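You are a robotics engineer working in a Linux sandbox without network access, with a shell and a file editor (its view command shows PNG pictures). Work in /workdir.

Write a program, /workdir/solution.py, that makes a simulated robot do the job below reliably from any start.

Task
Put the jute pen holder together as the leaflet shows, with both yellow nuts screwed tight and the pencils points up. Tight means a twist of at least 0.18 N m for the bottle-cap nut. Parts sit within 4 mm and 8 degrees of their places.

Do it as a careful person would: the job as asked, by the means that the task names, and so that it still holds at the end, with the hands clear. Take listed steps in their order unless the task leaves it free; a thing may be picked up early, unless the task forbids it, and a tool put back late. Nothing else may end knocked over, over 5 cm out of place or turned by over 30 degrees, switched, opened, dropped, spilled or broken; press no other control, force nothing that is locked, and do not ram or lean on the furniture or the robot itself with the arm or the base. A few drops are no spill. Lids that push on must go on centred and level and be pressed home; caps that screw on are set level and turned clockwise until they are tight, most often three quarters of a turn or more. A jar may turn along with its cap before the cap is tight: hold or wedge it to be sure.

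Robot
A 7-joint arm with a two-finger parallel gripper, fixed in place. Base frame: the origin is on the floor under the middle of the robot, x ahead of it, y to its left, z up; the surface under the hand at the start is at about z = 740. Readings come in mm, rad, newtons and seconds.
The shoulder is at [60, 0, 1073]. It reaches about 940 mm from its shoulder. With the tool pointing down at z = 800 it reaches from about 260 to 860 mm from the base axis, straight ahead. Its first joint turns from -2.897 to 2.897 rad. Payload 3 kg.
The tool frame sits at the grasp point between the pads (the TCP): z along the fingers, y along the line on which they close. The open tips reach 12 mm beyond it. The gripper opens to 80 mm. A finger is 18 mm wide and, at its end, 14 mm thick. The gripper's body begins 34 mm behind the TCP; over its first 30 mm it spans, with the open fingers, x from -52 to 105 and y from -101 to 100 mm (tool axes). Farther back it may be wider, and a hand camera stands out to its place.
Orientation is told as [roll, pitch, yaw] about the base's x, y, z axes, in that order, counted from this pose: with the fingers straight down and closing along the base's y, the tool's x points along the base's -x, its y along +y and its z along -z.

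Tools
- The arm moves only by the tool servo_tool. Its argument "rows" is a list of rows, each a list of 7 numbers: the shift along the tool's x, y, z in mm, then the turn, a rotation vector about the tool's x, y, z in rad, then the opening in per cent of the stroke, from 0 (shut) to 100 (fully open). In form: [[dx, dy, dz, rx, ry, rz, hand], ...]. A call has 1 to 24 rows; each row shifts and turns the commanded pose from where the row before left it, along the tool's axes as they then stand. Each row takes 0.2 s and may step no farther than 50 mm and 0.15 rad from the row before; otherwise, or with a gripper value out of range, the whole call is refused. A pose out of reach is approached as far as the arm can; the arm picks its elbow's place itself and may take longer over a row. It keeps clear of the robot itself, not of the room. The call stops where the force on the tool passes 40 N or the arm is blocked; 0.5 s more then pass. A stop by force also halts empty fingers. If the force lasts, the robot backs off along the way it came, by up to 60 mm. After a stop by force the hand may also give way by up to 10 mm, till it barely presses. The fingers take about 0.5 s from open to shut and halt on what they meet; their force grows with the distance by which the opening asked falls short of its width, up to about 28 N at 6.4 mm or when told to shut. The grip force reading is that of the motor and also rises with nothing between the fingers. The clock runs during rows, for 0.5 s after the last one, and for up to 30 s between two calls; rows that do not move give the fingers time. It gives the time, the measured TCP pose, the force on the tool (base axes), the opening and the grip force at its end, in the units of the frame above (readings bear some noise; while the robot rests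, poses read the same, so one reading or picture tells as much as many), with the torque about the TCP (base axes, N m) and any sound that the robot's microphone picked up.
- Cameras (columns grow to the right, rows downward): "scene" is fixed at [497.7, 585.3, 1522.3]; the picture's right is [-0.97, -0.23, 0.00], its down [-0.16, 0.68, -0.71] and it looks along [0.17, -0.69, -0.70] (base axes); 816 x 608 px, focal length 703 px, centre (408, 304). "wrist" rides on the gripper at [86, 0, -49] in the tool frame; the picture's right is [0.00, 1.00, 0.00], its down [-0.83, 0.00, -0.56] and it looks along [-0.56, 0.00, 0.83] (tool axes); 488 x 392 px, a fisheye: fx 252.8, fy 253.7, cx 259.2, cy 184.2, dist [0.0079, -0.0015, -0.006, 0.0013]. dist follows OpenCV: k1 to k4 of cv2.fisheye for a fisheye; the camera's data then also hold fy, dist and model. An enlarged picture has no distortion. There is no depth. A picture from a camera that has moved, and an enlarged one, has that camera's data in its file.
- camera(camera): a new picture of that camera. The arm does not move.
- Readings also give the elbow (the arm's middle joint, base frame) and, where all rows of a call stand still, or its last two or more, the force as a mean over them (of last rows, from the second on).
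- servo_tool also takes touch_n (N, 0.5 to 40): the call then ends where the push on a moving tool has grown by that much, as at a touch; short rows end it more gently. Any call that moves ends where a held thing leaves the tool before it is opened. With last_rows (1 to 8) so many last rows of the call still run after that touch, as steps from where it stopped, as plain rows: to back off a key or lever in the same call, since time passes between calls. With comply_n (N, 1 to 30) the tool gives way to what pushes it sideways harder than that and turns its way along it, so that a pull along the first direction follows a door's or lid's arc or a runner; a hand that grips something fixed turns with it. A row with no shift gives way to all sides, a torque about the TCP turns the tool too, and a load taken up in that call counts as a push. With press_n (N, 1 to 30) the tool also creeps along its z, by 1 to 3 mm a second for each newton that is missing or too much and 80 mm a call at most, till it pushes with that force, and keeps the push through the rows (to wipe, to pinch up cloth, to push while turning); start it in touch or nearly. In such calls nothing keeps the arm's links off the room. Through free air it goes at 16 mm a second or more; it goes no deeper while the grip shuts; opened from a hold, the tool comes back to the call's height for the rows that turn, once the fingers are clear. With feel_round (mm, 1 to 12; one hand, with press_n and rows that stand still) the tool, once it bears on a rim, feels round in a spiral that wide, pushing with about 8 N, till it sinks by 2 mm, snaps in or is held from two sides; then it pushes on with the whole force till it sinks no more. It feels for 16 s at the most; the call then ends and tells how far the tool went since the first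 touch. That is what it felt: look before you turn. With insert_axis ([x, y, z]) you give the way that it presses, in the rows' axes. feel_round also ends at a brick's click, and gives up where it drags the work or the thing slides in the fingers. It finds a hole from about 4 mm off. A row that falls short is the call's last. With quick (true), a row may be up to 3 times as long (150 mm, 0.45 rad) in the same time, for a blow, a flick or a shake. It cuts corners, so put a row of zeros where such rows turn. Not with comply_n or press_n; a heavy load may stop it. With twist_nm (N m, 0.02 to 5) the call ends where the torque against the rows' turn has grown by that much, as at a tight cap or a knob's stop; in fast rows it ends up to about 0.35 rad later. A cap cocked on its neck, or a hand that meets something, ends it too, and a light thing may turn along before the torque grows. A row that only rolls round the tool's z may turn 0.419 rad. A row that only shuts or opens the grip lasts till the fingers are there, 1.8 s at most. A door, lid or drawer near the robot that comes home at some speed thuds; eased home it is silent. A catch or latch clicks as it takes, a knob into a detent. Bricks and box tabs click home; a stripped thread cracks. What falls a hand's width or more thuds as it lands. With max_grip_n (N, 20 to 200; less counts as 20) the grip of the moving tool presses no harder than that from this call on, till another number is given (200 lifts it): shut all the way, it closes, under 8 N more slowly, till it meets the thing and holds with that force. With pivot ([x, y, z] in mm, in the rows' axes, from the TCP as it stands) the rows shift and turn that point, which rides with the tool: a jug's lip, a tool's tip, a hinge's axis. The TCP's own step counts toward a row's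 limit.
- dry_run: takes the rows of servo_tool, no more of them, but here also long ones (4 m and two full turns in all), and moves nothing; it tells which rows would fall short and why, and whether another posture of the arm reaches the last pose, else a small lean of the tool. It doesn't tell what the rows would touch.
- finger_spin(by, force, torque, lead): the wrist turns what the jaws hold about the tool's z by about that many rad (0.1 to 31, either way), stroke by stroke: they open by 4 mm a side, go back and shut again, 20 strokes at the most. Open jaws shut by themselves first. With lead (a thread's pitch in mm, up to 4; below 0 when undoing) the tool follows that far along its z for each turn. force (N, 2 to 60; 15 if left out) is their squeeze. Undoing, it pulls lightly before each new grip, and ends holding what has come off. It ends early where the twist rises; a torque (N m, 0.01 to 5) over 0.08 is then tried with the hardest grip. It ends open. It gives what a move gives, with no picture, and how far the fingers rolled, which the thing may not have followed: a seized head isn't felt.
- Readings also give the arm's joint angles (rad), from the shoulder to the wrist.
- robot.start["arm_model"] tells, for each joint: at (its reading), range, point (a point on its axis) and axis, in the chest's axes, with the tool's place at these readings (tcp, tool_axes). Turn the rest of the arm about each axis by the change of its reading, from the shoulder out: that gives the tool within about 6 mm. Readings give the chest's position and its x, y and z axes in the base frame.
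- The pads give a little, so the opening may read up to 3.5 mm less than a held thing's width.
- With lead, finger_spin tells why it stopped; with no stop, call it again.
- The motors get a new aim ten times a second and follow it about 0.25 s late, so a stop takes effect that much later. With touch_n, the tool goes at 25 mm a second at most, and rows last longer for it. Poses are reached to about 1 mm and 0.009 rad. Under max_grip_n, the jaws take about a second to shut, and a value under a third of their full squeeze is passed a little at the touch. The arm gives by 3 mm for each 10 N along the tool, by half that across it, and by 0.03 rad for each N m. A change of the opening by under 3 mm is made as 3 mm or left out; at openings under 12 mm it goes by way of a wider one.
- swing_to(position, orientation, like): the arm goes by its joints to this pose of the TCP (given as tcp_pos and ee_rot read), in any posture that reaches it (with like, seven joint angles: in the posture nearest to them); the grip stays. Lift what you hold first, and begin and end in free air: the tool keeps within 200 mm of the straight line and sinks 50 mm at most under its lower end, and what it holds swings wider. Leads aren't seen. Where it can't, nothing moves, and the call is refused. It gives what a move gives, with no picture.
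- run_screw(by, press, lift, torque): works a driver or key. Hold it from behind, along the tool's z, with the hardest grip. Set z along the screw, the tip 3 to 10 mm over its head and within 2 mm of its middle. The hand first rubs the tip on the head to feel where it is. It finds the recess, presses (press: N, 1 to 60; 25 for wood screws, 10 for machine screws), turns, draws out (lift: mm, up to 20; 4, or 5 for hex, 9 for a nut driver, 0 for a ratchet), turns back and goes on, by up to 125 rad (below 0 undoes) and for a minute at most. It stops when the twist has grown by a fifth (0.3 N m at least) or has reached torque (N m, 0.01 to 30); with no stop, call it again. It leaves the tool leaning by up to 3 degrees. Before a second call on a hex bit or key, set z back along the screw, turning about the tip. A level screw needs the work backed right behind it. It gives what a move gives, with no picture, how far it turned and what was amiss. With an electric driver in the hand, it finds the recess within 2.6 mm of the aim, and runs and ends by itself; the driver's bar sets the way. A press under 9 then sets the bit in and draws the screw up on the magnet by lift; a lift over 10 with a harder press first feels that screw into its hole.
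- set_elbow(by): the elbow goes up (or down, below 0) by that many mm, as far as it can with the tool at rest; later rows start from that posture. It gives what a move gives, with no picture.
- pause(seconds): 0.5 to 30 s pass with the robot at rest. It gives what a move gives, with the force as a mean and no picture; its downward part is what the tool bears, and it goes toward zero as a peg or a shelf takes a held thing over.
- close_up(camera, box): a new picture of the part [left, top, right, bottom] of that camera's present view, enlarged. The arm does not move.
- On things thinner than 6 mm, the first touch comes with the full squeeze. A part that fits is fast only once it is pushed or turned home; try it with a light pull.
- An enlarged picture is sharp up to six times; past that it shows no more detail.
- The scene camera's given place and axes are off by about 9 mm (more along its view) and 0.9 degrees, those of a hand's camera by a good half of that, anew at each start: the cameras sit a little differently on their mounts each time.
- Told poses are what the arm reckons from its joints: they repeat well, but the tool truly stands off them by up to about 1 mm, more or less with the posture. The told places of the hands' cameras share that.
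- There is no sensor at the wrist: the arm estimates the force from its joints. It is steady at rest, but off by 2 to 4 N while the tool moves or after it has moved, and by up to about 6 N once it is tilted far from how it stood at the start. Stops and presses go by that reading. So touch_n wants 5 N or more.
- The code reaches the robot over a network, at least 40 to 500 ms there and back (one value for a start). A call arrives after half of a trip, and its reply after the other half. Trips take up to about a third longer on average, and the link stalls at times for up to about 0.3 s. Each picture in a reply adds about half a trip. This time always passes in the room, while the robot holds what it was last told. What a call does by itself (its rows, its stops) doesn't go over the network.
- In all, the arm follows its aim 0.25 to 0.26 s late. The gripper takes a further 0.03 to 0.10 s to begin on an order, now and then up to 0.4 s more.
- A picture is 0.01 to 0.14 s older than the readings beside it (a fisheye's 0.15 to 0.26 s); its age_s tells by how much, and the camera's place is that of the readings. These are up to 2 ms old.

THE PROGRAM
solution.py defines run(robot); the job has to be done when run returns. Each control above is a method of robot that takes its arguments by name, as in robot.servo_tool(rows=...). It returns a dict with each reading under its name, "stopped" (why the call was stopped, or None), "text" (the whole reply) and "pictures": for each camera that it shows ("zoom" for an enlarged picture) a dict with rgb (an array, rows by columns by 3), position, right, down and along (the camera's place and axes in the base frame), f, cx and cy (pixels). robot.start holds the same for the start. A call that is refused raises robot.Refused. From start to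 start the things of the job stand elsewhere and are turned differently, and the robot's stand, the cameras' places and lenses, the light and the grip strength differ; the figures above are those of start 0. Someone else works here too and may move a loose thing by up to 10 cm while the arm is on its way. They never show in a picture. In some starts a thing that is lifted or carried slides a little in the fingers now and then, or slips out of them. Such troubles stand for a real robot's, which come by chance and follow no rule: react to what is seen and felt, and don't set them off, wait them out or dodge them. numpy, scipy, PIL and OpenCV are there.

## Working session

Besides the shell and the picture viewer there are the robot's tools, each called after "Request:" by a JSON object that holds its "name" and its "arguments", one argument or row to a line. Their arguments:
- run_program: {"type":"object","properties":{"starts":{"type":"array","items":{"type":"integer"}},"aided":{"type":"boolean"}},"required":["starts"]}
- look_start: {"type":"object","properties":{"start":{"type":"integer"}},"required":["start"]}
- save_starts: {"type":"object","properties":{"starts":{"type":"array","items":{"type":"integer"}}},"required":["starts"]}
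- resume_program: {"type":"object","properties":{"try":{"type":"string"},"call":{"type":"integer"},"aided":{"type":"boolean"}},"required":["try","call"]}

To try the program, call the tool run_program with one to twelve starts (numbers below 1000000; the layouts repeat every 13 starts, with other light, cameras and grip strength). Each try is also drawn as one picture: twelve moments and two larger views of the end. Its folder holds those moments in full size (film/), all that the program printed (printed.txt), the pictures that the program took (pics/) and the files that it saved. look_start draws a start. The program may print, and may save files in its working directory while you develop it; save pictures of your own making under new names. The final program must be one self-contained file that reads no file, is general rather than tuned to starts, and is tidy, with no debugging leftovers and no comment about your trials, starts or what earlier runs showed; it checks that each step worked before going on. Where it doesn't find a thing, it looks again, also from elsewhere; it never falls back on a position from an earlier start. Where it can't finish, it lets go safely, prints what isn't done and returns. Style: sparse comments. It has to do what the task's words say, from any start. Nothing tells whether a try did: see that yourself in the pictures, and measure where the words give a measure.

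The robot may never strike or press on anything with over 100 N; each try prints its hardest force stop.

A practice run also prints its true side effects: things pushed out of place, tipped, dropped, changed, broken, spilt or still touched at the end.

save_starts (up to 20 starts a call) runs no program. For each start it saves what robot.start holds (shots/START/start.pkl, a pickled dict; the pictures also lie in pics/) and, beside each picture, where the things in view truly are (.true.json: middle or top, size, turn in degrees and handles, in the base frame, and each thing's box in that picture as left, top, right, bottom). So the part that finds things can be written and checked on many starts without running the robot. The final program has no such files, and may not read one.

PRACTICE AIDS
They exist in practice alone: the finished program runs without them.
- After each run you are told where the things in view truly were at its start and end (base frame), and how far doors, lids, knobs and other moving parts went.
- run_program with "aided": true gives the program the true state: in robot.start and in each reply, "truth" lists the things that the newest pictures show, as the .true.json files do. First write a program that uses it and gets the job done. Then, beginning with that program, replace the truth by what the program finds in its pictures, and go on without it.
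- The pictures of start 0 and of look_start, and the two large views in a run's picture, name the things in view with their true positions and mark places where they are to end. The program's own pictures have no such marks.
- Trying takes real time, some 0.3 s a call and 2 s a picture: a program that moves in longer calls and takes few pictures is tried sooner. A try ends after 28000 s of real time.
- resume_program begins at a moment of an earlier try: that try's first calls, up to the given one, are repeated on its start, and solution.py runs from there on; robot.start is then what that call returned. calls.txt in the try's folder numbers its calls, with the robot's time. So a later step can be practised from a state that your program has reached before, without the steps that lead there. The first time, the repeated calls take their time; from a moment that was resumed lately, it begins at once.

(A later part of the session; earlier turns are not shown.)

Request:
{"name": "run_program", "arguments": {
  "starts": [400,401,402,403,404,405,406,407,408,409,410,411]
}}

```text
start 400: the program ran to its end; ended at 1077 s after 661 calls; force stops 0; side effects: none; picture: runs/040_start400/film.png
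truly, at the start (base frame, mm): marble pen holder base middle [713.0, 172.0, 773.0], turned -94.0 degrees; tall twine-wound can middle [779.0, 463.0, 798.0], turned -134.0 degrees; short twine-wound can middle [672.0, 370.0, 775.0], turned -139.0 degrees; white cotton reel middle [712.0, 465.0, 757.0], turned 104.0 degrees; white cotton reel middle [490.0, 102.0, 757.0], turned 65.0 degrees; plywood yoke middle [843.0, 174.0, 758.0], turned -90.0 degrees; red bangle middle [531.0, 211.0, 746.0], turned 150.0 degrees; green bangle middle [643.0, -58.0, 746.0], turned 71.0 degrees; green bangle middle [579.0, 96.0, 746.0], turned -2.0 degrees; red bangle middle [500.0, -89.0, 746.0], turned 122.0 degrees; orange divider middle [805.0, 379.0, 772.0], turned -90.0 degrees; blue divider middle [849.0, 379.0, 772.0], turned -90.0 degrees; red colouring pencil middle [820.0, -45.0, 758.0], turned -180.0 degrees; yellow colouring pencil middle [854.0, -45.0, 758.0], turned 0.0 degrees; blue colouring pencil middle [782.0, -46.0, 758.0], turned 0.0 degrees; bottle-cap nut middle [522.0, 457.0, 747.0], turned -154.0 degrees
truly, at the end (base frame, mm): marble pen holder base middle [712.0, 174.0, 773.0], turned -94.0 degrees; tall twine-wound can middle [730.0, 205.0, 816.0], turned -107.0 degrees; short twine-wound can middle [726.0, 139.0, 793.0], turned -154.0 degrees; white cotton reel middle [721.0, 67.0, 775.0], turned 119.0 degrees; white cotton reel middle [735.0, 277.0, 775.0], turned 100.0 degrees; plywood yoke middle [728.0, 172.0, 794.0], turned -94.0 degrees; red bangle middle [725.0, 140.0, 815.0], turned 75.0 degrees; green bangle middle [731.0, 205.0, 815.0], turned 97.0 degrees; green bangle middle [726.0, 138.0, 803.0], turned -66.0 degrees; red bangle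 middle [731.0, 205.0, 803.0], turned 148.0 degrees; orange divider middle [726.0, 140.0, 816.0], turned -94.0 degrees; blue divider middle [725.0, 140.0, 816.0], turned -4.0 degrees; red colouring pencil middle [674.0, 218.0, 828.0], turned 18.0 degrees; yellow colouring pencil middle [671.0, 177.0, 828.0], turned 48.0 degrees; blue colouring pencil middle [669.0, 136.0, 829.0], turned 59.0 degrees; bottle-cap nut middle [721.0, 68.0, 804.0], turned 111.0 degrees
Trying to fit the yoke: the yoke slipped out.
The pen holder is assembled.

start 401: the program ran to its end; ended at 1035 s after 629 calls; force stops 0; side effects: none; picture: runs/040_start401/film.png
truly, at the start (base frame, mm): marble pen holder base middle [566.0, 252.0, 773.0], turned -97.0 degrees; tall twine-wound can middle [400.0, 438.0, 798.0], turned -172.0 degrees; short twine-wound can middle [432.0, 538.0, 775.0], turned 77.0 degrees; white cotton reel middle [580.0, 511.0, 757.0], turned -33.0 degrees; white cotton reel middle [484.0, 396.0, 757.0], turned 178.0 degrees; plywood yoke middle [680.0, 243.0, 758.0], turned -95.0 degrees; red bangle middle [348.0, 220.0, 746.0], turned 129.0 degrees; green bangle middle [375.0, 71.0, 746.0], turned 172.0 degrees; green bangle middle [769.0, 17.0, 746.0], turned -63.0 degrees; red bangle middle [483.0, 56.0, 746.0], turned 164.0 degrees; orange divider middle [661.0, 451.0, 772.0], turned -95.0 degrees; blue divider middle [705.0, 447.0, 772.0], turned -95.0 degrees; red colouring pencil middle [637.0, 27.0, 758.0], turned 175.0 degrees; yellow colouring pencil middle [671.0, 24.0, 758.0], turned -5.0 degrees; blue colouring pencil middle [600.0, 30.0, 758.0], turned -5.0 degrees; bottle-cap nut middle [565.0, 426.0, 747.0],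 turned -174.0 degrees
truly, at the end (base frame, mm): marble pen holder base middle [565.0, 252.0, 773.0], turned -97.0 degrees; tall twine-wound can middle [585.0, 283.0, 816.0], turned 172.0 degrees; short twine-wound can middle [578.0, 217.0, 793.0], turned 60.0 degrees; white cotton reel middle [593.0, 354.0, 775.0], turned -179.0 degrees; plywood yoke middle [581.0, 250.0, 794.0], turned -97.0 degrees; red bangle middle [584.0, 284.0, 803.0], turned 112.0 degrees; green bangle middle [579.0, 217.0, 803.0], turned 104.0 degrees; green bangle middle [585.0, 283.0, 815.0], turned -50.0 degrees; red bangle middle [578.0, 218.0, 815.0], turned 97.0 degrees; orange divider middle [577.0, 215.0, 816.0], turned -96.0 degrees; blue divider middle [577.0, 215.0, 816.0], turned -6.0 degrees; red colouring pencil middle [529.0, 298.0, 828.0], turned -10.0 degrees; yellow colouring pencil middle [523.0, 256.0, 828.0], turned 63.0 degrees; blue colouring pencil middle [520.0, 215.0, 829.0], turned 63.0 degrees; bottle-cap nut middle [593.0, 354.0, 804.0], turned 151.0 degrees; bottle-cap nut middle [569.0, 146.0, 804.0], turned 92.0 degrees
The pen holder is assembled.

start 402: the program ran to its end; ended at 1021 s after 650 calls; force stops 0; side effects: none; picture: runs/040_start402/film.png
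truly, at the start (base frame, mm): marble pen holder base middle [534.0, 326.0, 773.0], turned -84.0 degrees; tall twine-wound can middle [434.0, 558.0, 798.0], turned -88.0 degrees; short twine-wound can middle [532.0, 551.0, 775.0], turned -34.0 degrees; plywood yoke middle [678.0, 336.0, 758.0], turned -87.0 degrees; red bangle middle [464.0, 84.0, 746.0], turned -85.0 degrees; green bangle middle [360.0, 181.0, 746.0], turned 138.0 degrees; green bangle middle [323.0, 71.0, 746.0], turned 148.0 degrees; red bangle middle [554.0, 128.0, 746.0], turned -120.0 degrees; orange divider middle [629.0, 539.0, 772.0], turned -87.0 degrees; blue divider middle [673.0, 541.0, 772.0], turned -87.0 degrees; red colouring pencil middle [667.0, 116.0, 758.0], turned -177.0 degrees; yellow colouring pencil middle [701.0, 118.0, 758.0], turned 3.0 degrees; blue colouring pencil middle [629.0, 114.0, 758.0], turned 3.0 degrees; bottle-cap nut middle [665.0, 643.0, 747.0], turned -3.0 degrees; bottle-cap nut middle [437.0, 209.0, 747.0], turned 35.0 degrees; paint caddy middle [590.0, -139.0, 753.0], turned -87.0 degrees
truly, at the end (base frame, mm): marble pen holder base middle [533.0, 326.0, 773.0], turned -84.0 degrees; tall twine-wound can middle [545.0, 362.0, 816.0], turned -111.0 degrees; short twine-wound can middle [554.0, 296.0, 793.0], turned -49.0 degrees; white cotton reel middle [539.0, 433.0, 775.0], turned -91.0 degrees; white cotton reel middle [561.0, 223.0, 775.0], turned -91.0 degrees; plywood yoke middle [550.0, 329.0, 794.0], turned -84.0 degrees; red bangle middle [545.0, 362.0, 803.0], turned -59.0 degrees; green bangle middle [545.0, 362.0, 815.0], turned 144.0 degrees; green bangle middle [554.0, 296.0, 803.0], turned 84.0 degrees; red bangle middle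 [555.0, 296.0, 815.0], turned 153.0 degrees; orange divider middle [555.0, 296.0, 816.0], turned -83.0 degrees; blue divider middle [555.0, 297.0, 816.0], turned 5.0 degrees; red colouring pencil middle [488.0, 364.0, 828.0], turned 57.0 degrees; yellow colouring pencil middle [489.0, 321.0, 829.0], turned 71.0 degrees; blue colouring pencil middle [497.0, 280.0, 828.0], turned 71.0 degrees; bottle-cap nut middle [538.0, 433.0, 804.0], turned 85.0 degrees
The pen holder is assembled.

start 403: the program ran to its end; ended at 1055 s after 656 calls; force stops 0; side effects: none; picture: runs/040_start403/film.png
truly, at the start (base frame, mm): marble pen holder base middle [678.0, -79.0, 773.0], turned -136.0 degrees; tall twine-wound can middle [807.0, 162.0, 798.0], turned -94.0 degrees; short twine-wound can middle [900.0, 121.0, 775.0], turned -110.0 degrees; white cotton reel middle [697.0, 173.0, 757.0], turned -174.0 degrees; white cotton reel middle [531.0, -177.0, 757.0], turned 7.0 degrees; plywood yoke middle [764.0, -166.0, 758.0], turned -134.0 degrees; red bangle middle [349.0, -275.0, 746.0], turned -34.0 degrees; green bangle middle [675.0, -253.0, 746.0], turned 59.0 degrees; green bangle middle [418.0, -29.0, 746.0], turned 107.0 degrees; red bangle middle [680.0, -404.0, 746.0], turned -27.0 degrees; orange divider middle [879.0, 7.0, 772.0], turned -134.0 degrees; blue divider middle [911.0, -23.0, 772.0], turned -134.0 degrees; red colouring pencil middle [594.0, -307.0, 758.0], turned 136.0 degrees; yellow colouring pencil middle [617.0, -334.0, 758.0], turned -44.0 degrees; blue colouring pencil middle [567.0, -281.0, 758.0], turned -44.0 degrees; bottle-cap nut middle [494.0, 71.0, 747.0], turned -160.0 degrees
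truly, at the end (base frame, mm): marble pen holder base middle [678.0, -79.0, 773.0], turned -136.0 degrees; tall twine-wound can middle [713.0, -67.0, 816.0], turned -109.0 degrees; short twine-wound can middle [665.0, -114.0, 793.0], turned -76.0 degrees; white cotton reel middle [613.0, -163.0, 775.0], turned 69.0 degrees; white cotton reel middle [764.0, -18.0, 775.0], turned 31.0 degrees; plywood yoke middle [689.0, -90.0, 794.0], turned -136.0 degrees; red bangle middle [714.0, -68.0, 803.0], turned -1.0 degrees; green bangle middle [712.0, -69.0, 815.0], turned 161.0 degrees; green bangle middle [666.0, -113.0, 803.0], turned 21.0 degrees; red bangle middle [665.0, -114.0, 815.0], turned 32.0 degrees; orange divider middle [665.0, -113.0, 816.0], turned -136.0 degrees; blue divider middle [664.0, -113.0, 816.0], turned -46.0 degrees; red colouring pencil middle [680.0, -20.0, 828.0], turned -39.0 degrees; yellow colouring pencil middle [649.0, -50.0, 828.0], turned 29.0 degrees; blue colouring pencil middle [618.0, -78.0, 829.0], turned 29.0 degrees; bottle-cap nut middle [613.0, -163.0, 804.0], turned 155.0 degrees
The pen holder is assembled.

start 404: the program ran to its end; ended at 1101 s after 667 calls; force stops 0; side effects: none; picture: runs/040_start404/film.png
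truly, at the start (base frame, mm): marble pen holder base middle [281.0, -543.0, 773.0], turned 176.0 degrees; tall twine-wound can middle [551.0, -402.0, 798.0], turned 43.0 degrees; short twine-wound can middle [478.0, -555.0, 775.0], turned -91.0 degrees; white cotton reel middle [353.0, -367.0, 757.0], turned 56.0 degrees; white cotton reel middle [553.0, -591.0, 757.0], turned 168.0 degrees; plywood yoke middle [278.0, -686.0, 758.0], turned 178.0 degrees; red bangle middle [113.0, -444.0, 746.0], turned -2.0 degrees; green bangle middle [68.0, -548.0, 746.0], turned 11.0 degrees; green bangle middle [-15.0, -701.0, 746.0], turned -96.0 degrees; red bangle middle [129.0, -315.0, 746.0], turned 60.0 degrees; orange divider middle [485.0, -658.0, 772.0], turned 178.0 degrees; blue divider middle [483.0, -702.0, 772.0], turned 178.0 degrees; red colouring pencil middle [60.0, -653.0, 758.0], turned 88.0 degrees; yellow colouring pencil middle [59.0, -688.0, 758.0], turned -92.0 degrees; blue colouring pencil middle [62.0, -616.0, 758.0], turned -92.0 degrees; bottle-cap nut middle [264.0, -408.0, 747.0], turned 65.0 degrees
truly, at the end (base frame, mm): marble pen holder base middle [281.0, -543.0, 773.0], turned 177.0 degrees; tall twine-wound can middle [314.0, -561.0, 816.0], turned 19.0 degrees; short twine-wound can middle [247.0, -557.0, 793.0], turned -91.0 degrees; white cotton reel middle [385.0, -565.0, 775.0], turned 62.0 degrees; white cotton reel middle [176.0, -552.0, 775.0], turned -136.0 degrees; plywood yoke middle [281.0, -558.0, 794.0], turned 177.0 degrees; red bangle middle [246.0, -557.0, 815.0], turned -66.0 degrees; green bangle middle [247.0, -557.0, 803.0], turned -12.0 degrees; green bangle middle [313.0, -562.0, 815.0], turned -9.0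 degrees; red bangle middle [315.0, -561.0, 803.0], turned 77.0 degrees; orange divider middle [246.0, -556.0, 816.0], turned 177.0 degrees; blue divider middle [245.0, -556.0, 816.0], turned -94.0 degrees; red colouring pencil middle [325.0, -504.0, 828.0], turned -66.0 degrees; yellow colouring pencil middle [284.0, -501.0, 829.0], turned -31.0 degrees; blue colouring pencil middle [243.0, -502.0, 829.0], turned -36.0 degrees; bottle-cap nut middle [175.0, -552.0, 804.0], turned 44.0 degrees
Trying to fit the short can: the short can slipped out.
The pen holder is assembled.

start 405: the program ran to its end; ended at 1208 s after 650 calls; force stops 0; side effects: none; picture: runs/040_start405/film.png
truly, at the start (base frame, mm): marble pen holder base middle [613.0, 289.0, 773.0], turned -101.0 degrees; tall twine-wound can middle [614.0, 502.0, 798.0], turned -72.0 degrees; short twine-wound can middle [371.0, 407.0, 775.0], turned 125.0 degrees; white cotton reel middle [592.0, 582.0, 757.0], turned -76.0 degrees; white cotton reel middle [758.0, 528.0, 757.0], turned 46.0 degrees; plywood yoke middle [729.0, 244.0, 758.0], turned -95.0 degrees; red bangle middle [524.0, -23.0, 746.0], turned -152.0 degrees; green bangle middle [406.0, -7.0, 746.0], turned -159.0 degrees; green bangle middle [404.0, 96.0, 746.0], turned 97.0 degrees; red bangle middle [535.0, 75.0, 746.0], turned 17.0 degrees; orange divider middle [711.0, 451.0, 772.0], turned -95.0 degrees; blue divider middle [755.0, 447.0, 772.0], turned -95.0 degrees; red colouring pencil middle [685.0, 27.0, 758.0], turned 175.0 degrees; yellow colouring pencil middle [720.0, 24.0, 758.0], turned -5.0 degrees; blue colouring pencil middle [648.0, 31.0, 758.0], turned -5.0 degrees; bottle-cap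 nut middle [479.0, 209.0, 747.0], turned -11.0 degrees
truly, at the end (base frame, mm): marble pen holder base middle [612.0, 290.0, 773.0], turned -102.0 degrees; tall twine-wound can middle [635.0, 318.0, 816.0], turned -84.0 degrees; short twine-wound can middle [620.0, 254.0, 793.0], turned 99.0 degrees; white cotton reel middle [649.0, 390.0, 775.0], turned -178.0 degrees; white cotton reel middle [606.0, 185.0, 775.0], turned 8.0 degrees; plywood yoke middle [628.0, 287.0, 794.0], turned -102.0 degrees; red bangle middle [634.0, 318.0, 803.0], turned -124.0 degrees; green bangle middle [620.0, 255.0, 803.0], turned 140.0 degrees; green bangle middle [636.0, 317.0, 815.0], turned 105.0 degrees; red bangle middle [619.0, 254.0, 815.0], turned -54.0 degrees; orange divider middle [620.0, 255.0, 816.0], turned -105.0 degrees; blue divider middle [620.0, 255.0, 816.0], turned -15.0 degrees; red colouring pencil middle [580.0, 340.0, 828.0], turned -9.0 degrees; yellow colouring pencil middle [572.0, 298.0, 828.0], turned 63.0 degrees; blue colouring pencil middle [562.0, 254.0, 829.0], turned 64.0 degrees; bottle-cap nut middle [606.0, 184.0, 804.0], turned -61.0 degrees
The pen holder is assembled.

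start 406: the program ran to its end; ended at 1196 s after 722 calls; force stops 0; side effects: none; picture: runs/040_start406/film.png
truly, at the start (base frame, mm): marble pen holder base middle [508.0, 405.0, 773.0], turned -88.0 degrees; tall twine-wound can middle [293.0, 559.0, 798.0], turned -110.0 degrees; short twine-wound can middle [367.0, 645.0, 775.0], turned -180.0 degrees; white cotton reel middle [336.0, 451.0, 757.0], turned 21.0 degrees; white cotton reel middle [377.0, 229.0, 757.0], turned -142.0 degrees; plywood yoke middle [662.0, 361.0, 758.0], turned -90.0 degrees; red bangle middle [325.0, 367.0, 746.0], turned 68.0 degrees; green bangle middle [311.0, 167.0, 746.0], turned 179.0 degrees; green bangle middle [449.0, 170.0, 746.0], turned 99.0 degrees; red bangle middle [781.0, 153.0, 746.0], turned 171.0 degrees; orange divider middle [626.0, 567.0, 772.0], turned -90.0 degrees; blue divider middle [670.0, 566.0, 772.0], turned -90.0 degrees; red colouring pencil middle [636.0, 142.0, 758.0], turned 180.0 degrees; yellow colouring pencil middle [670.0, 142.0, 758.0], turned 0.0 degrees; blue colouring pencil middle [598.0, 142.0, 758.0], turned 0.0 degrees; bottle-cap nut middle [472.0, 706.0, 747.0], turned -72.0 degrees
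truly, at the end (base frame, mm): marble pen holder base middle [507.0, 405.0, 773.0], turned -88.0 degrees; tall twine-wound can middle [522.0, 439.0, 816.0], turned -139.0 degrees; short twine-wound can middle [525.0, 373.0, 793.0], turned 144.0 degrees; white cotton reel middle [525.0, 301.0, 775.0], turned -77.0 degrees; white cotton reel middle [519.0, 510.0, 775.0], turned -130.0 degrees; plywood yoke middle [523.0, 405.0, 794.0], turned -88.0 degrees; red bangle middle [522.0, 439.0, 803.0], turned 58.0 degrees; green bangle middle [524.0, 374.0, 803.0], turned 102.0 degrees; green bangle middle [521.0, 440.0, 815.0], turned 121.0 degrees; red bangle middle [525.0, 373.0, 815.0], turned -136.0 degrees; orange divider middle [526.0, 373.0, 816.0], turned -87.0 degrees; blue divider middle [526.0, 372.0, 816.0], turned 2.0 degrees; red colouring pencil middle [464.0, 446.0, 828.0], turned 5.0 degrees; yellow colouring pencil middle [466.0, 404.0, 828.0], turned 80.0 degrees; blue colouring pencil middle [467.0, 364.0, 829.0], turned 77.0 degrees; bottle-cap nut middle [520.0, 511.0, 804.0], turned -31.0 degrees
Trying to fit the nut: the hand met something on its way down.
The pen holder is assembled.

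start 407: the program ran to its end; ended at 1109 s after 695 calls; force stops 0; side effects: none; picture: runs/040_start407/film.png
truly, at the start (base frame, mm): marble pen holder base middle [488.0, 563.0, 773.0], turned -55.0 degrees; tall twine-wound can middle [261.0, 650.0, 798.0], turned -169.0 degrees; short twine-wound can middle [348.0, 542.0, 775.0], turned -25.0 degrees; white cotton reel middle [283.0, 441.0, 757.0], turned 63.0 degrees; white cotton reel middle [341.0, 744.0, 757.0], turned -2.0 degrees; plywood yoke middle [588.0, 630.0, 758.0], turned -52.0 degrees; red bangle middle [372.0, 332.0, 746.0], turned -95.0 degrees; green bangle middle [455.0, 266.0, 746.0], turned -116.0 degrees; green bangle middle [589.0, 413.0, 746.0], turned 35.0 degrees; red bangle middle [628.0, 328.0, 746.0], turned -116.0 degrees; orange divider middle [432.0, 769.0, 772.0], turned -52.0 degrees; blue divider middle [467.0, 796.0, 772.0], turned -52.0 degrees; red colouring pencil middle [704.0, 442.0, 758.0], turned -142.0 degrees; yellow colouring pencil middle [731.0, 463.0, 758.0], turned 38.0 degrees; blue colouring pencil middle [674.0, 419.0, 758.0], turned 38.0 degrees; bottle-cap nut middle [185.0, 744.0, 747.0], turned -125.0 degrees
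truly, at the end (base frame, mm): marble pen holder base middle [486.0, 564.0, 773.0], turned -56.0 degrees; tall twine-wound can middle [481.0, 601.0, 816.0], turned 176.0 degrees; short twine-wound can middle [518.0, 546.0, 793.0], turned -29.0 degrees; white cotton reel middle [441.0, 659.0, 775.0], turned 167.0 degrees; white cotton reel middle [559.0, 485.0, 775.0], turned 11.0 degrees; plywood yoke middle [501.0, 573.0, 794.0], turned -56.0 degrees; red bangle middle [480.0, 601.0, 803.0], turned -96.0 degrees; green bangle middle [517.0, 547.0, 803.0], turned -161.0 degrees; green bangle middle [482.0, 600.0, 815.0], turned 26.0 degrees; red bangle middle [518.0, 546.0, 815.0], turned -161.0 degrees; orange divider middle [518.0, 545.0, 816.0], turned 124.0 degrees; blue divider middle [518.0, 546.0, 816.0], turned 34.0 degrees; red colouring pencil middle [429.0, 575.0, 828.0], turned 56.0 degrees; yellow colouring pencil middle [452.0, 541.0, 828.0], turned 88.0 degrees; blue colouring pencil middle [476.0, 506.0, 828.0], turned 86.0 degrees; bottle-cap nut middle [440.0, 659.0, 804.0], turned 63.0 degrees
The pen holder is assembled.

start 408: the program ran to its end; ended at 1366 s after 809 calls; force stops 0; side effects: none; picture: runs/040_start408/film.png
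truly, at the start (base frame, mm): marble pen holder base middle [603.0, -232.0, 773.0], turned -136.0 degrees; tall twine-wound can middle [848.0, -15.0, 798.0], turned -98.0 degrees; short twine-wound can middle [656.0, 87.0, 775.0], turned -57.0 degrees; white cotton reel middle [949.0, -65.0, 757.0], turned -70.0 degrees; white cotton reel middle [612.0, -93.0, 757.0], turned 159.0 degrees; plywood yoke middle [737.0, -311.0, 758.0], turned -135.0 degrees; red bangle middle [277.0, -283.0, 746.0], turned -78.0 degrees; green bangle middle [418.0, -378.0, 746.0], turned -87.0 degrees; green bangle middle [411.0, -197.0, 746.0], turned 157.0 degrees; red bangle middle [636.0, -410.0, 746.0], turned 23.0 degrees; orange divider middle [857.0, -141.0, 772.0], turned -135.0 degrees; blue divider middle [888.0, -172.0, 772.0], turned -135.0 degrees; red colouring pencil middle [565.0, -449.0, 758.0], turned 135.0 degrees; yellow colouring pencil middle [589.0, -473.0, 758.0], turned -45.0 degrees; blue colouring pencil middle [538.0, -422.0, 758.0], turned -45.0 degrees; bottle-cap nut middle [704.0, 13.0, 747.0], turned -31.0 degrees
truly, at the end (base frame, mm): marble pen holder base middle [605.0, -231.0, 773.0], turned -136.0 degrees; tall twine-wound can middle [640.0, -219.0, 816.0], turned -124.0 degrees; short twine-wound can middle [592.0, -266.0, 793.0], turned -93.0 degrees; white cotton reel middle [541.0, -315.0, 775.0], turned 10.0 degrees; white cotton reel middle [691.0, -168.0, 775.0], turned 15.0 degrees; plywood yoke middle [616.0, -243.0, 794.0], turned -136.0 degrees; red bangle middle [641.0, -220.0, 803.0], turned -44.0 degrees; green bangle middle [641.0, -218.0, 815.0], turned -52.0 degrees; green bangle middle [593.0, -266.0, 803.0], turned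 92.0 degrees; red bangle middle [593.0, -267.0, 815.0], turned 5.0 degrees; orange divider middle [593.0, -266.0, 816.0], turned -136.0 degrees; blue divider middle [593.0, -266.0, 816.0], turned -45.0 degrees; red colouring pencil middle [606.0, -171.0, 828.0], turned -20.0 degrees; yellow colouring pencil middle [577.0, -201.0, 828.0], turned 11.0 degrees; blue colouring pencil middle [546.0, -230.0, 828.0], turned 11.0 degrees; bottle-cap nut middle [691.0, -169.0, 804.0], turned -108.0 degrees
Trying to fit the reel: the reel slipped out.
Trying to fit the nut: the nut slipped out.
The pen holder is assembled.

start 409: the program ran to its end; ended at 1173 s after 669 calls; force stops 0; side effects: none; picture: runs/040_start409/film.png
truly, at the start (base frame, mm): marble pen holder base middle [517.0, 451.0, 773.0], turned -83.0 degrees; tall twine-wound can middle [303.0, 542.0, 798.0], turned 152.0 degrees; short twine-wound can middle [318.0, 667.0, 775.0], turned -55.0 degrees; white cotton reel middle [548.0, 632.0, 757.0], turned -8.0 degrees; white cotton reel middle [515.0, 710.0, 757.0], turned -127.0 degrees; plywood yoke middle [637.0, 457.0, 758.0], turned -88.0 degrees; red bangle middle [295.0, 455.0, 746.0], turned -94.0 degrees; green bangle middle [318.0, 342.0, 746.0], turned 82.0 degrees; green bangle middle [491.0, 187.0, 746.0], turned 69.0 degrees; red bangle middle [830.0, 216.0, 746.0], turned -9.0 degrees; orange divider middle [591.0, 660.0, 772.0], turned -88.0 degrees; blue divider middle [635.0, 662.0, 772.0], turned -88.0 degrees; red colouring pencil middle [622.0, 237.0, 758.0], turned -178.0 degrees; yellow colouring pencil middle [656.0, 238.0, 758.0], turned 2.0 degrees; blue colouring pencil middle [584.0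, 235.0, 758.0], turned 2.0 degrees; bottle-cap nut middle [383.0, 531.0, 747.0], turned 92.0 degrees
truly, at the end (base frame, mm): marble pen holder base middle [517.0, 451.0, 773.0], turned -83.0 degrees; tall twine-wound can middle [528.0, 486.0, 816.0], turned 128.0 degrees; short twine-wound can middle [537.0, 421.0, 793.0], turned -77.0 degrees; white cotton reel middle [521.0, 556.0, 775.0], turned -101.0 degrees; white cotton reel middle [545.0, 349.0, 775.0], turned -174.0 degrees; plywood yoke middle [533.0, 453.0, 794.0], turned -83.0 degrees; red bangle middle [529.0, 486.0, 803.0], turned -100.0 degrees; green bangle middle [537.0, 421.0, 803.0], turned -12.0 degrees; green bangle middle [529.0, 486.0, 815.0], turned 56.0 degrees; red bangle middle [537.0, 421.0, 815.0], turned 58.0 degrees; orange divider middle [536.0, 421.0, 816.0], turned -83.0 degrees; blue divider middle [535.0, 421.0, 816.0], turned 7.0 degrees; red colouring pencil middle [471.0, 488.0, 828.0], turned 4.0 degrees; yellow colouring pencil middle [476.0, 442.0, 829.0], turned 82.0 degrees; blue colouring pencil middle [481.0, 405.0, 829.0], turned 76.0 degrees; bottle-cap nut middle [520.0, 557.0, 804.0], turned 43.0 degrees
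Trying to fit the reel: the reel slipped out.
The pen holder is assembled.

start 410: the program ran to its end; ended at 1073 s after 675 calls; force stops 0; side effects: none; picture: runs/040_start410/film.png
truly, at the start (base frame, mm): marble pen holder base middle [531.0, 382.0, 773.0], turned -106.0 degrees; tall twine-wound can middle [620.0, 639.0, 798.0], turned -77.0 degrees; short twine-wound can middle [499.0, 581.0, 775.0], turned -118.0 degrees; white cotton reel middle [349.0, 494.0, 757.0], turned 67.0 degrees; white cotton reel middle [706.0, 609.0, 757.0], turned -147.0 degrees; plywood yoke middle [682.0, 325.0, 758.0], turned -94.0 degrees; red bangle middle [673.0, 217.0, 746.0], turned -72.0 degrees; green bangle middle [731.0, 22.0, 746.0], turned -91.0 degrees; green bangle middle [314.0, 57.0, 746.0], turned 83.0 degrees; red bangle middle [488.0, 158.0, 746.0], turned 93.0 degrees; orange divider middle [659.0, 532.0, 772.0], turned -94.0 degrees; blue divider middle [703.0, 529.0, 772.0], turned -94.0 degrees; red colouring pencil middle [644.0, 108.0, 758.0], turned 176.0 degrees; yellow colouring pencil middle [678.0, 105.0, 758.0], turned -4.0 degrees; blue colouring pencil middle [606.0, 110.0, 758.0], turned -4.0 degrees; bottle-cap nut middle [377.0, 386.0, 747.0], turned 40.0 degrees
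truly, at the end (base frame, mm): marble pen holder base middle [530.0, 382.0, 773.0], turned -107.0 degrees; tall twine-wound can middle [555.0, 409.0, 816.0], turned -44.0 degrees; short twine-wound can middle [537.0, 346.0, 793.0], turned -136.0 degrees; white cotton reel middle [576.0, 478.0, 775.0], turned 41.0 degrees; white cotton reel middle [516.0, 278.0, 775.0], turned 173.0 degrees; plywood yoke middle [546.0, 376.0, 794.0], turned -107.0 degrees; red bangle middle [538.0, 347.0, 815.0], turned -19.0 degrees; green bangle middle [556.0, 410.0, 815.0], turned -57.0 degrees; green bangle middle [537.0, 346.0, 803.0], turned 7.0 degrees; red bangle middle [555.0, 409.0, 803.0], turned 116.0 degrees; orange divider middle [537.0, 346.0, 816.0], turned -106.0 degrees; blue divider middle [537.0, 346.0, 816.0], turned -16.0 degrees; red colouring pencil middle [503.0, 434.0, 828.0], turned -2.0 degrees; yellow colouring pencil middle [491.0, 394.0, 828.0], turned 95.0 degrees; blue colouring pencil middle [479.0, 354.0, 828.0], turned 79.0 degrees; bottle-cap nut middle [576.0, 478.0, 804.0], turned -61.0 degrees
The pen holder is assembled.

start 411: the program ran to its end; ended at 6845 s after 2917 calls; force stops 0; side effects: none; picture: runs/040_start411/film.png
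truly, at the start (base frame, mm): marble pen holder base middle [591.0, 185.0, 773.0], turned -88.0 degrees; tall twine-wound can middle [344.0, 453.0, 798.0], turned -23.0 degrees; short twine-wound can middle [596.0, 483.0, 775.0], turned -33.0 degrees; white cotton reel middle [702.0, 475.0, 757.0], turned -173.0 degrees; white cotton reel middle [415.0, 22.0, 757.0], turned -138.0 degrees; plywood yoke middle [708.0, 182.0, 758.0], turned -83.0 degrees; red bangle middle [527.0, -107.0, 746.0], turned -113.0 degrees; green bangle middle [513.0, -234.0, 746.0], turned -117.0 degrees; green bangle middle [419.0, 93.0, 746.0], turned -73.0 degrees; red bangle middle [624.0, -115.0, 746.0], turned 89.0 degrees; orange divider middle [647.0, 381.0, 772.0], turned -83.0 degrees; blue divider middle [690.0, 387.0, 772.0], turned -83.0 degrees; red colouring pencil middle [711.0, -38.0, 758.0], turned -173.0 degrees; yellow colouring pencil middle [745.0, -34.0, 758.0], turned 7.0 degrees; blue colouring pencil middle [673.0, -43.0, 758.0], turned 7.0 degrees; bottle-cap nut middle [404.0, 349.0, 747.0], turned -31.0 degrees
truly, at the end (base frame, mm): marble pen holder base middle [595.0, 190.0, 773.0], turned -87.0 degrees; tall twine-wound can middle [610.0, 225.0, 816.0], turned 38.0 degrees; short twine-wound can middle [612.0, 157.0, 793.0], turned -32.0 degrees; white cotton reel middle [604.0, 296.0, 775.0], turned 120.0 degrees; white cotton reel middle [585.0, 186.0, 778.0], turned -98.0 degrees; plywood yoke middle [708.0, 182.0, 758.0], turned -83.0 degrees; red bangle middle [527.0, -107.0, 746.0], turned -113.0 degrees; green bangle middle [513.0, -234.0, 746.0], turned -117.0 degrees; green bangle middle [419.0, 93.0, 746.0], turned -73.0 degrees;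 red bangle middle [624.0, -115.0, 746.0], turned 89.0 degrees; orange divider middle [647.0, 381.0, 772.0], turned -83.0 degrees; blue divider middle [690.0, 387.0, 772.0], turned -83.0 degrees; red colouring pencil middle [711.0, -38.0, 758.0], turned -173.0 degrees; yellow colouring pencil middle [745.0, -34.0, 758.0], turned 7.0 degrees; blue colouring pencil middle [673.0, -43.0, 758.0], turned 7.0 degrees; bottle-cap nut middle [404.0, 349.0, 747.0], turned -31.0 degrees
Trying to fit the reel: the reel slipped out.
Trying to fit the reel: the reel is not to be found.
Trying to fit the reel: the reel is not to be found.
Trying to fit the reel: the reel is not to be found.
Trying to fit the reel: the reel is not to be found.
Trying to fit the reel: the reel is not to be found.
Trying to fit the reel: the reel is not to be found.
Trying to fit the reel: the reel is not to be found.
Trying to fit the reel: the reel is not to be found.
Trying to fit the reel: the reel is not to be found.
Trying to fit the reel: the reel is not to be found.
Trying to fit the reel: the reel is not to be found.
Trying to fit the reel: the reel is not to be found.
Trying to fit the reel: the reel cannot be gripped where it is.
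Trying to fit the reel: the reel is not to be found.
Trying to fit the reel: the reel is not to be found.
Trying to fit the reel: the reel is not to be found.
Trying to fit the reel: the reel is not to be found.
Trying to fit the reel: the reel is not to be found.
Trying to fit the reel: the grip missed.
Trying to fit the reel: the reel is not to be found.
Trying to fit the reel: the reel is not to be found.
Trying to fit the reel: the reel is not to be found.
Trying to fit the reel: the reel is not to be found.
Trying to fit the reel: the reel cannot be gripped where it is.
Not done: fit the reel, fit the yoke, fit the nut, tighten the nut, fit the nut, tighten the nut, fit the red bangle, fit the green bangle, fit the green bangle, fit the red bangle, fit the orange divider, straighten the orange divider, fit the blue divider, straighten the orange divider, straighten the blue divider, straighten the orange divider, fit the red pencil, fit the yellow pencil, fit the blue pencil.
```

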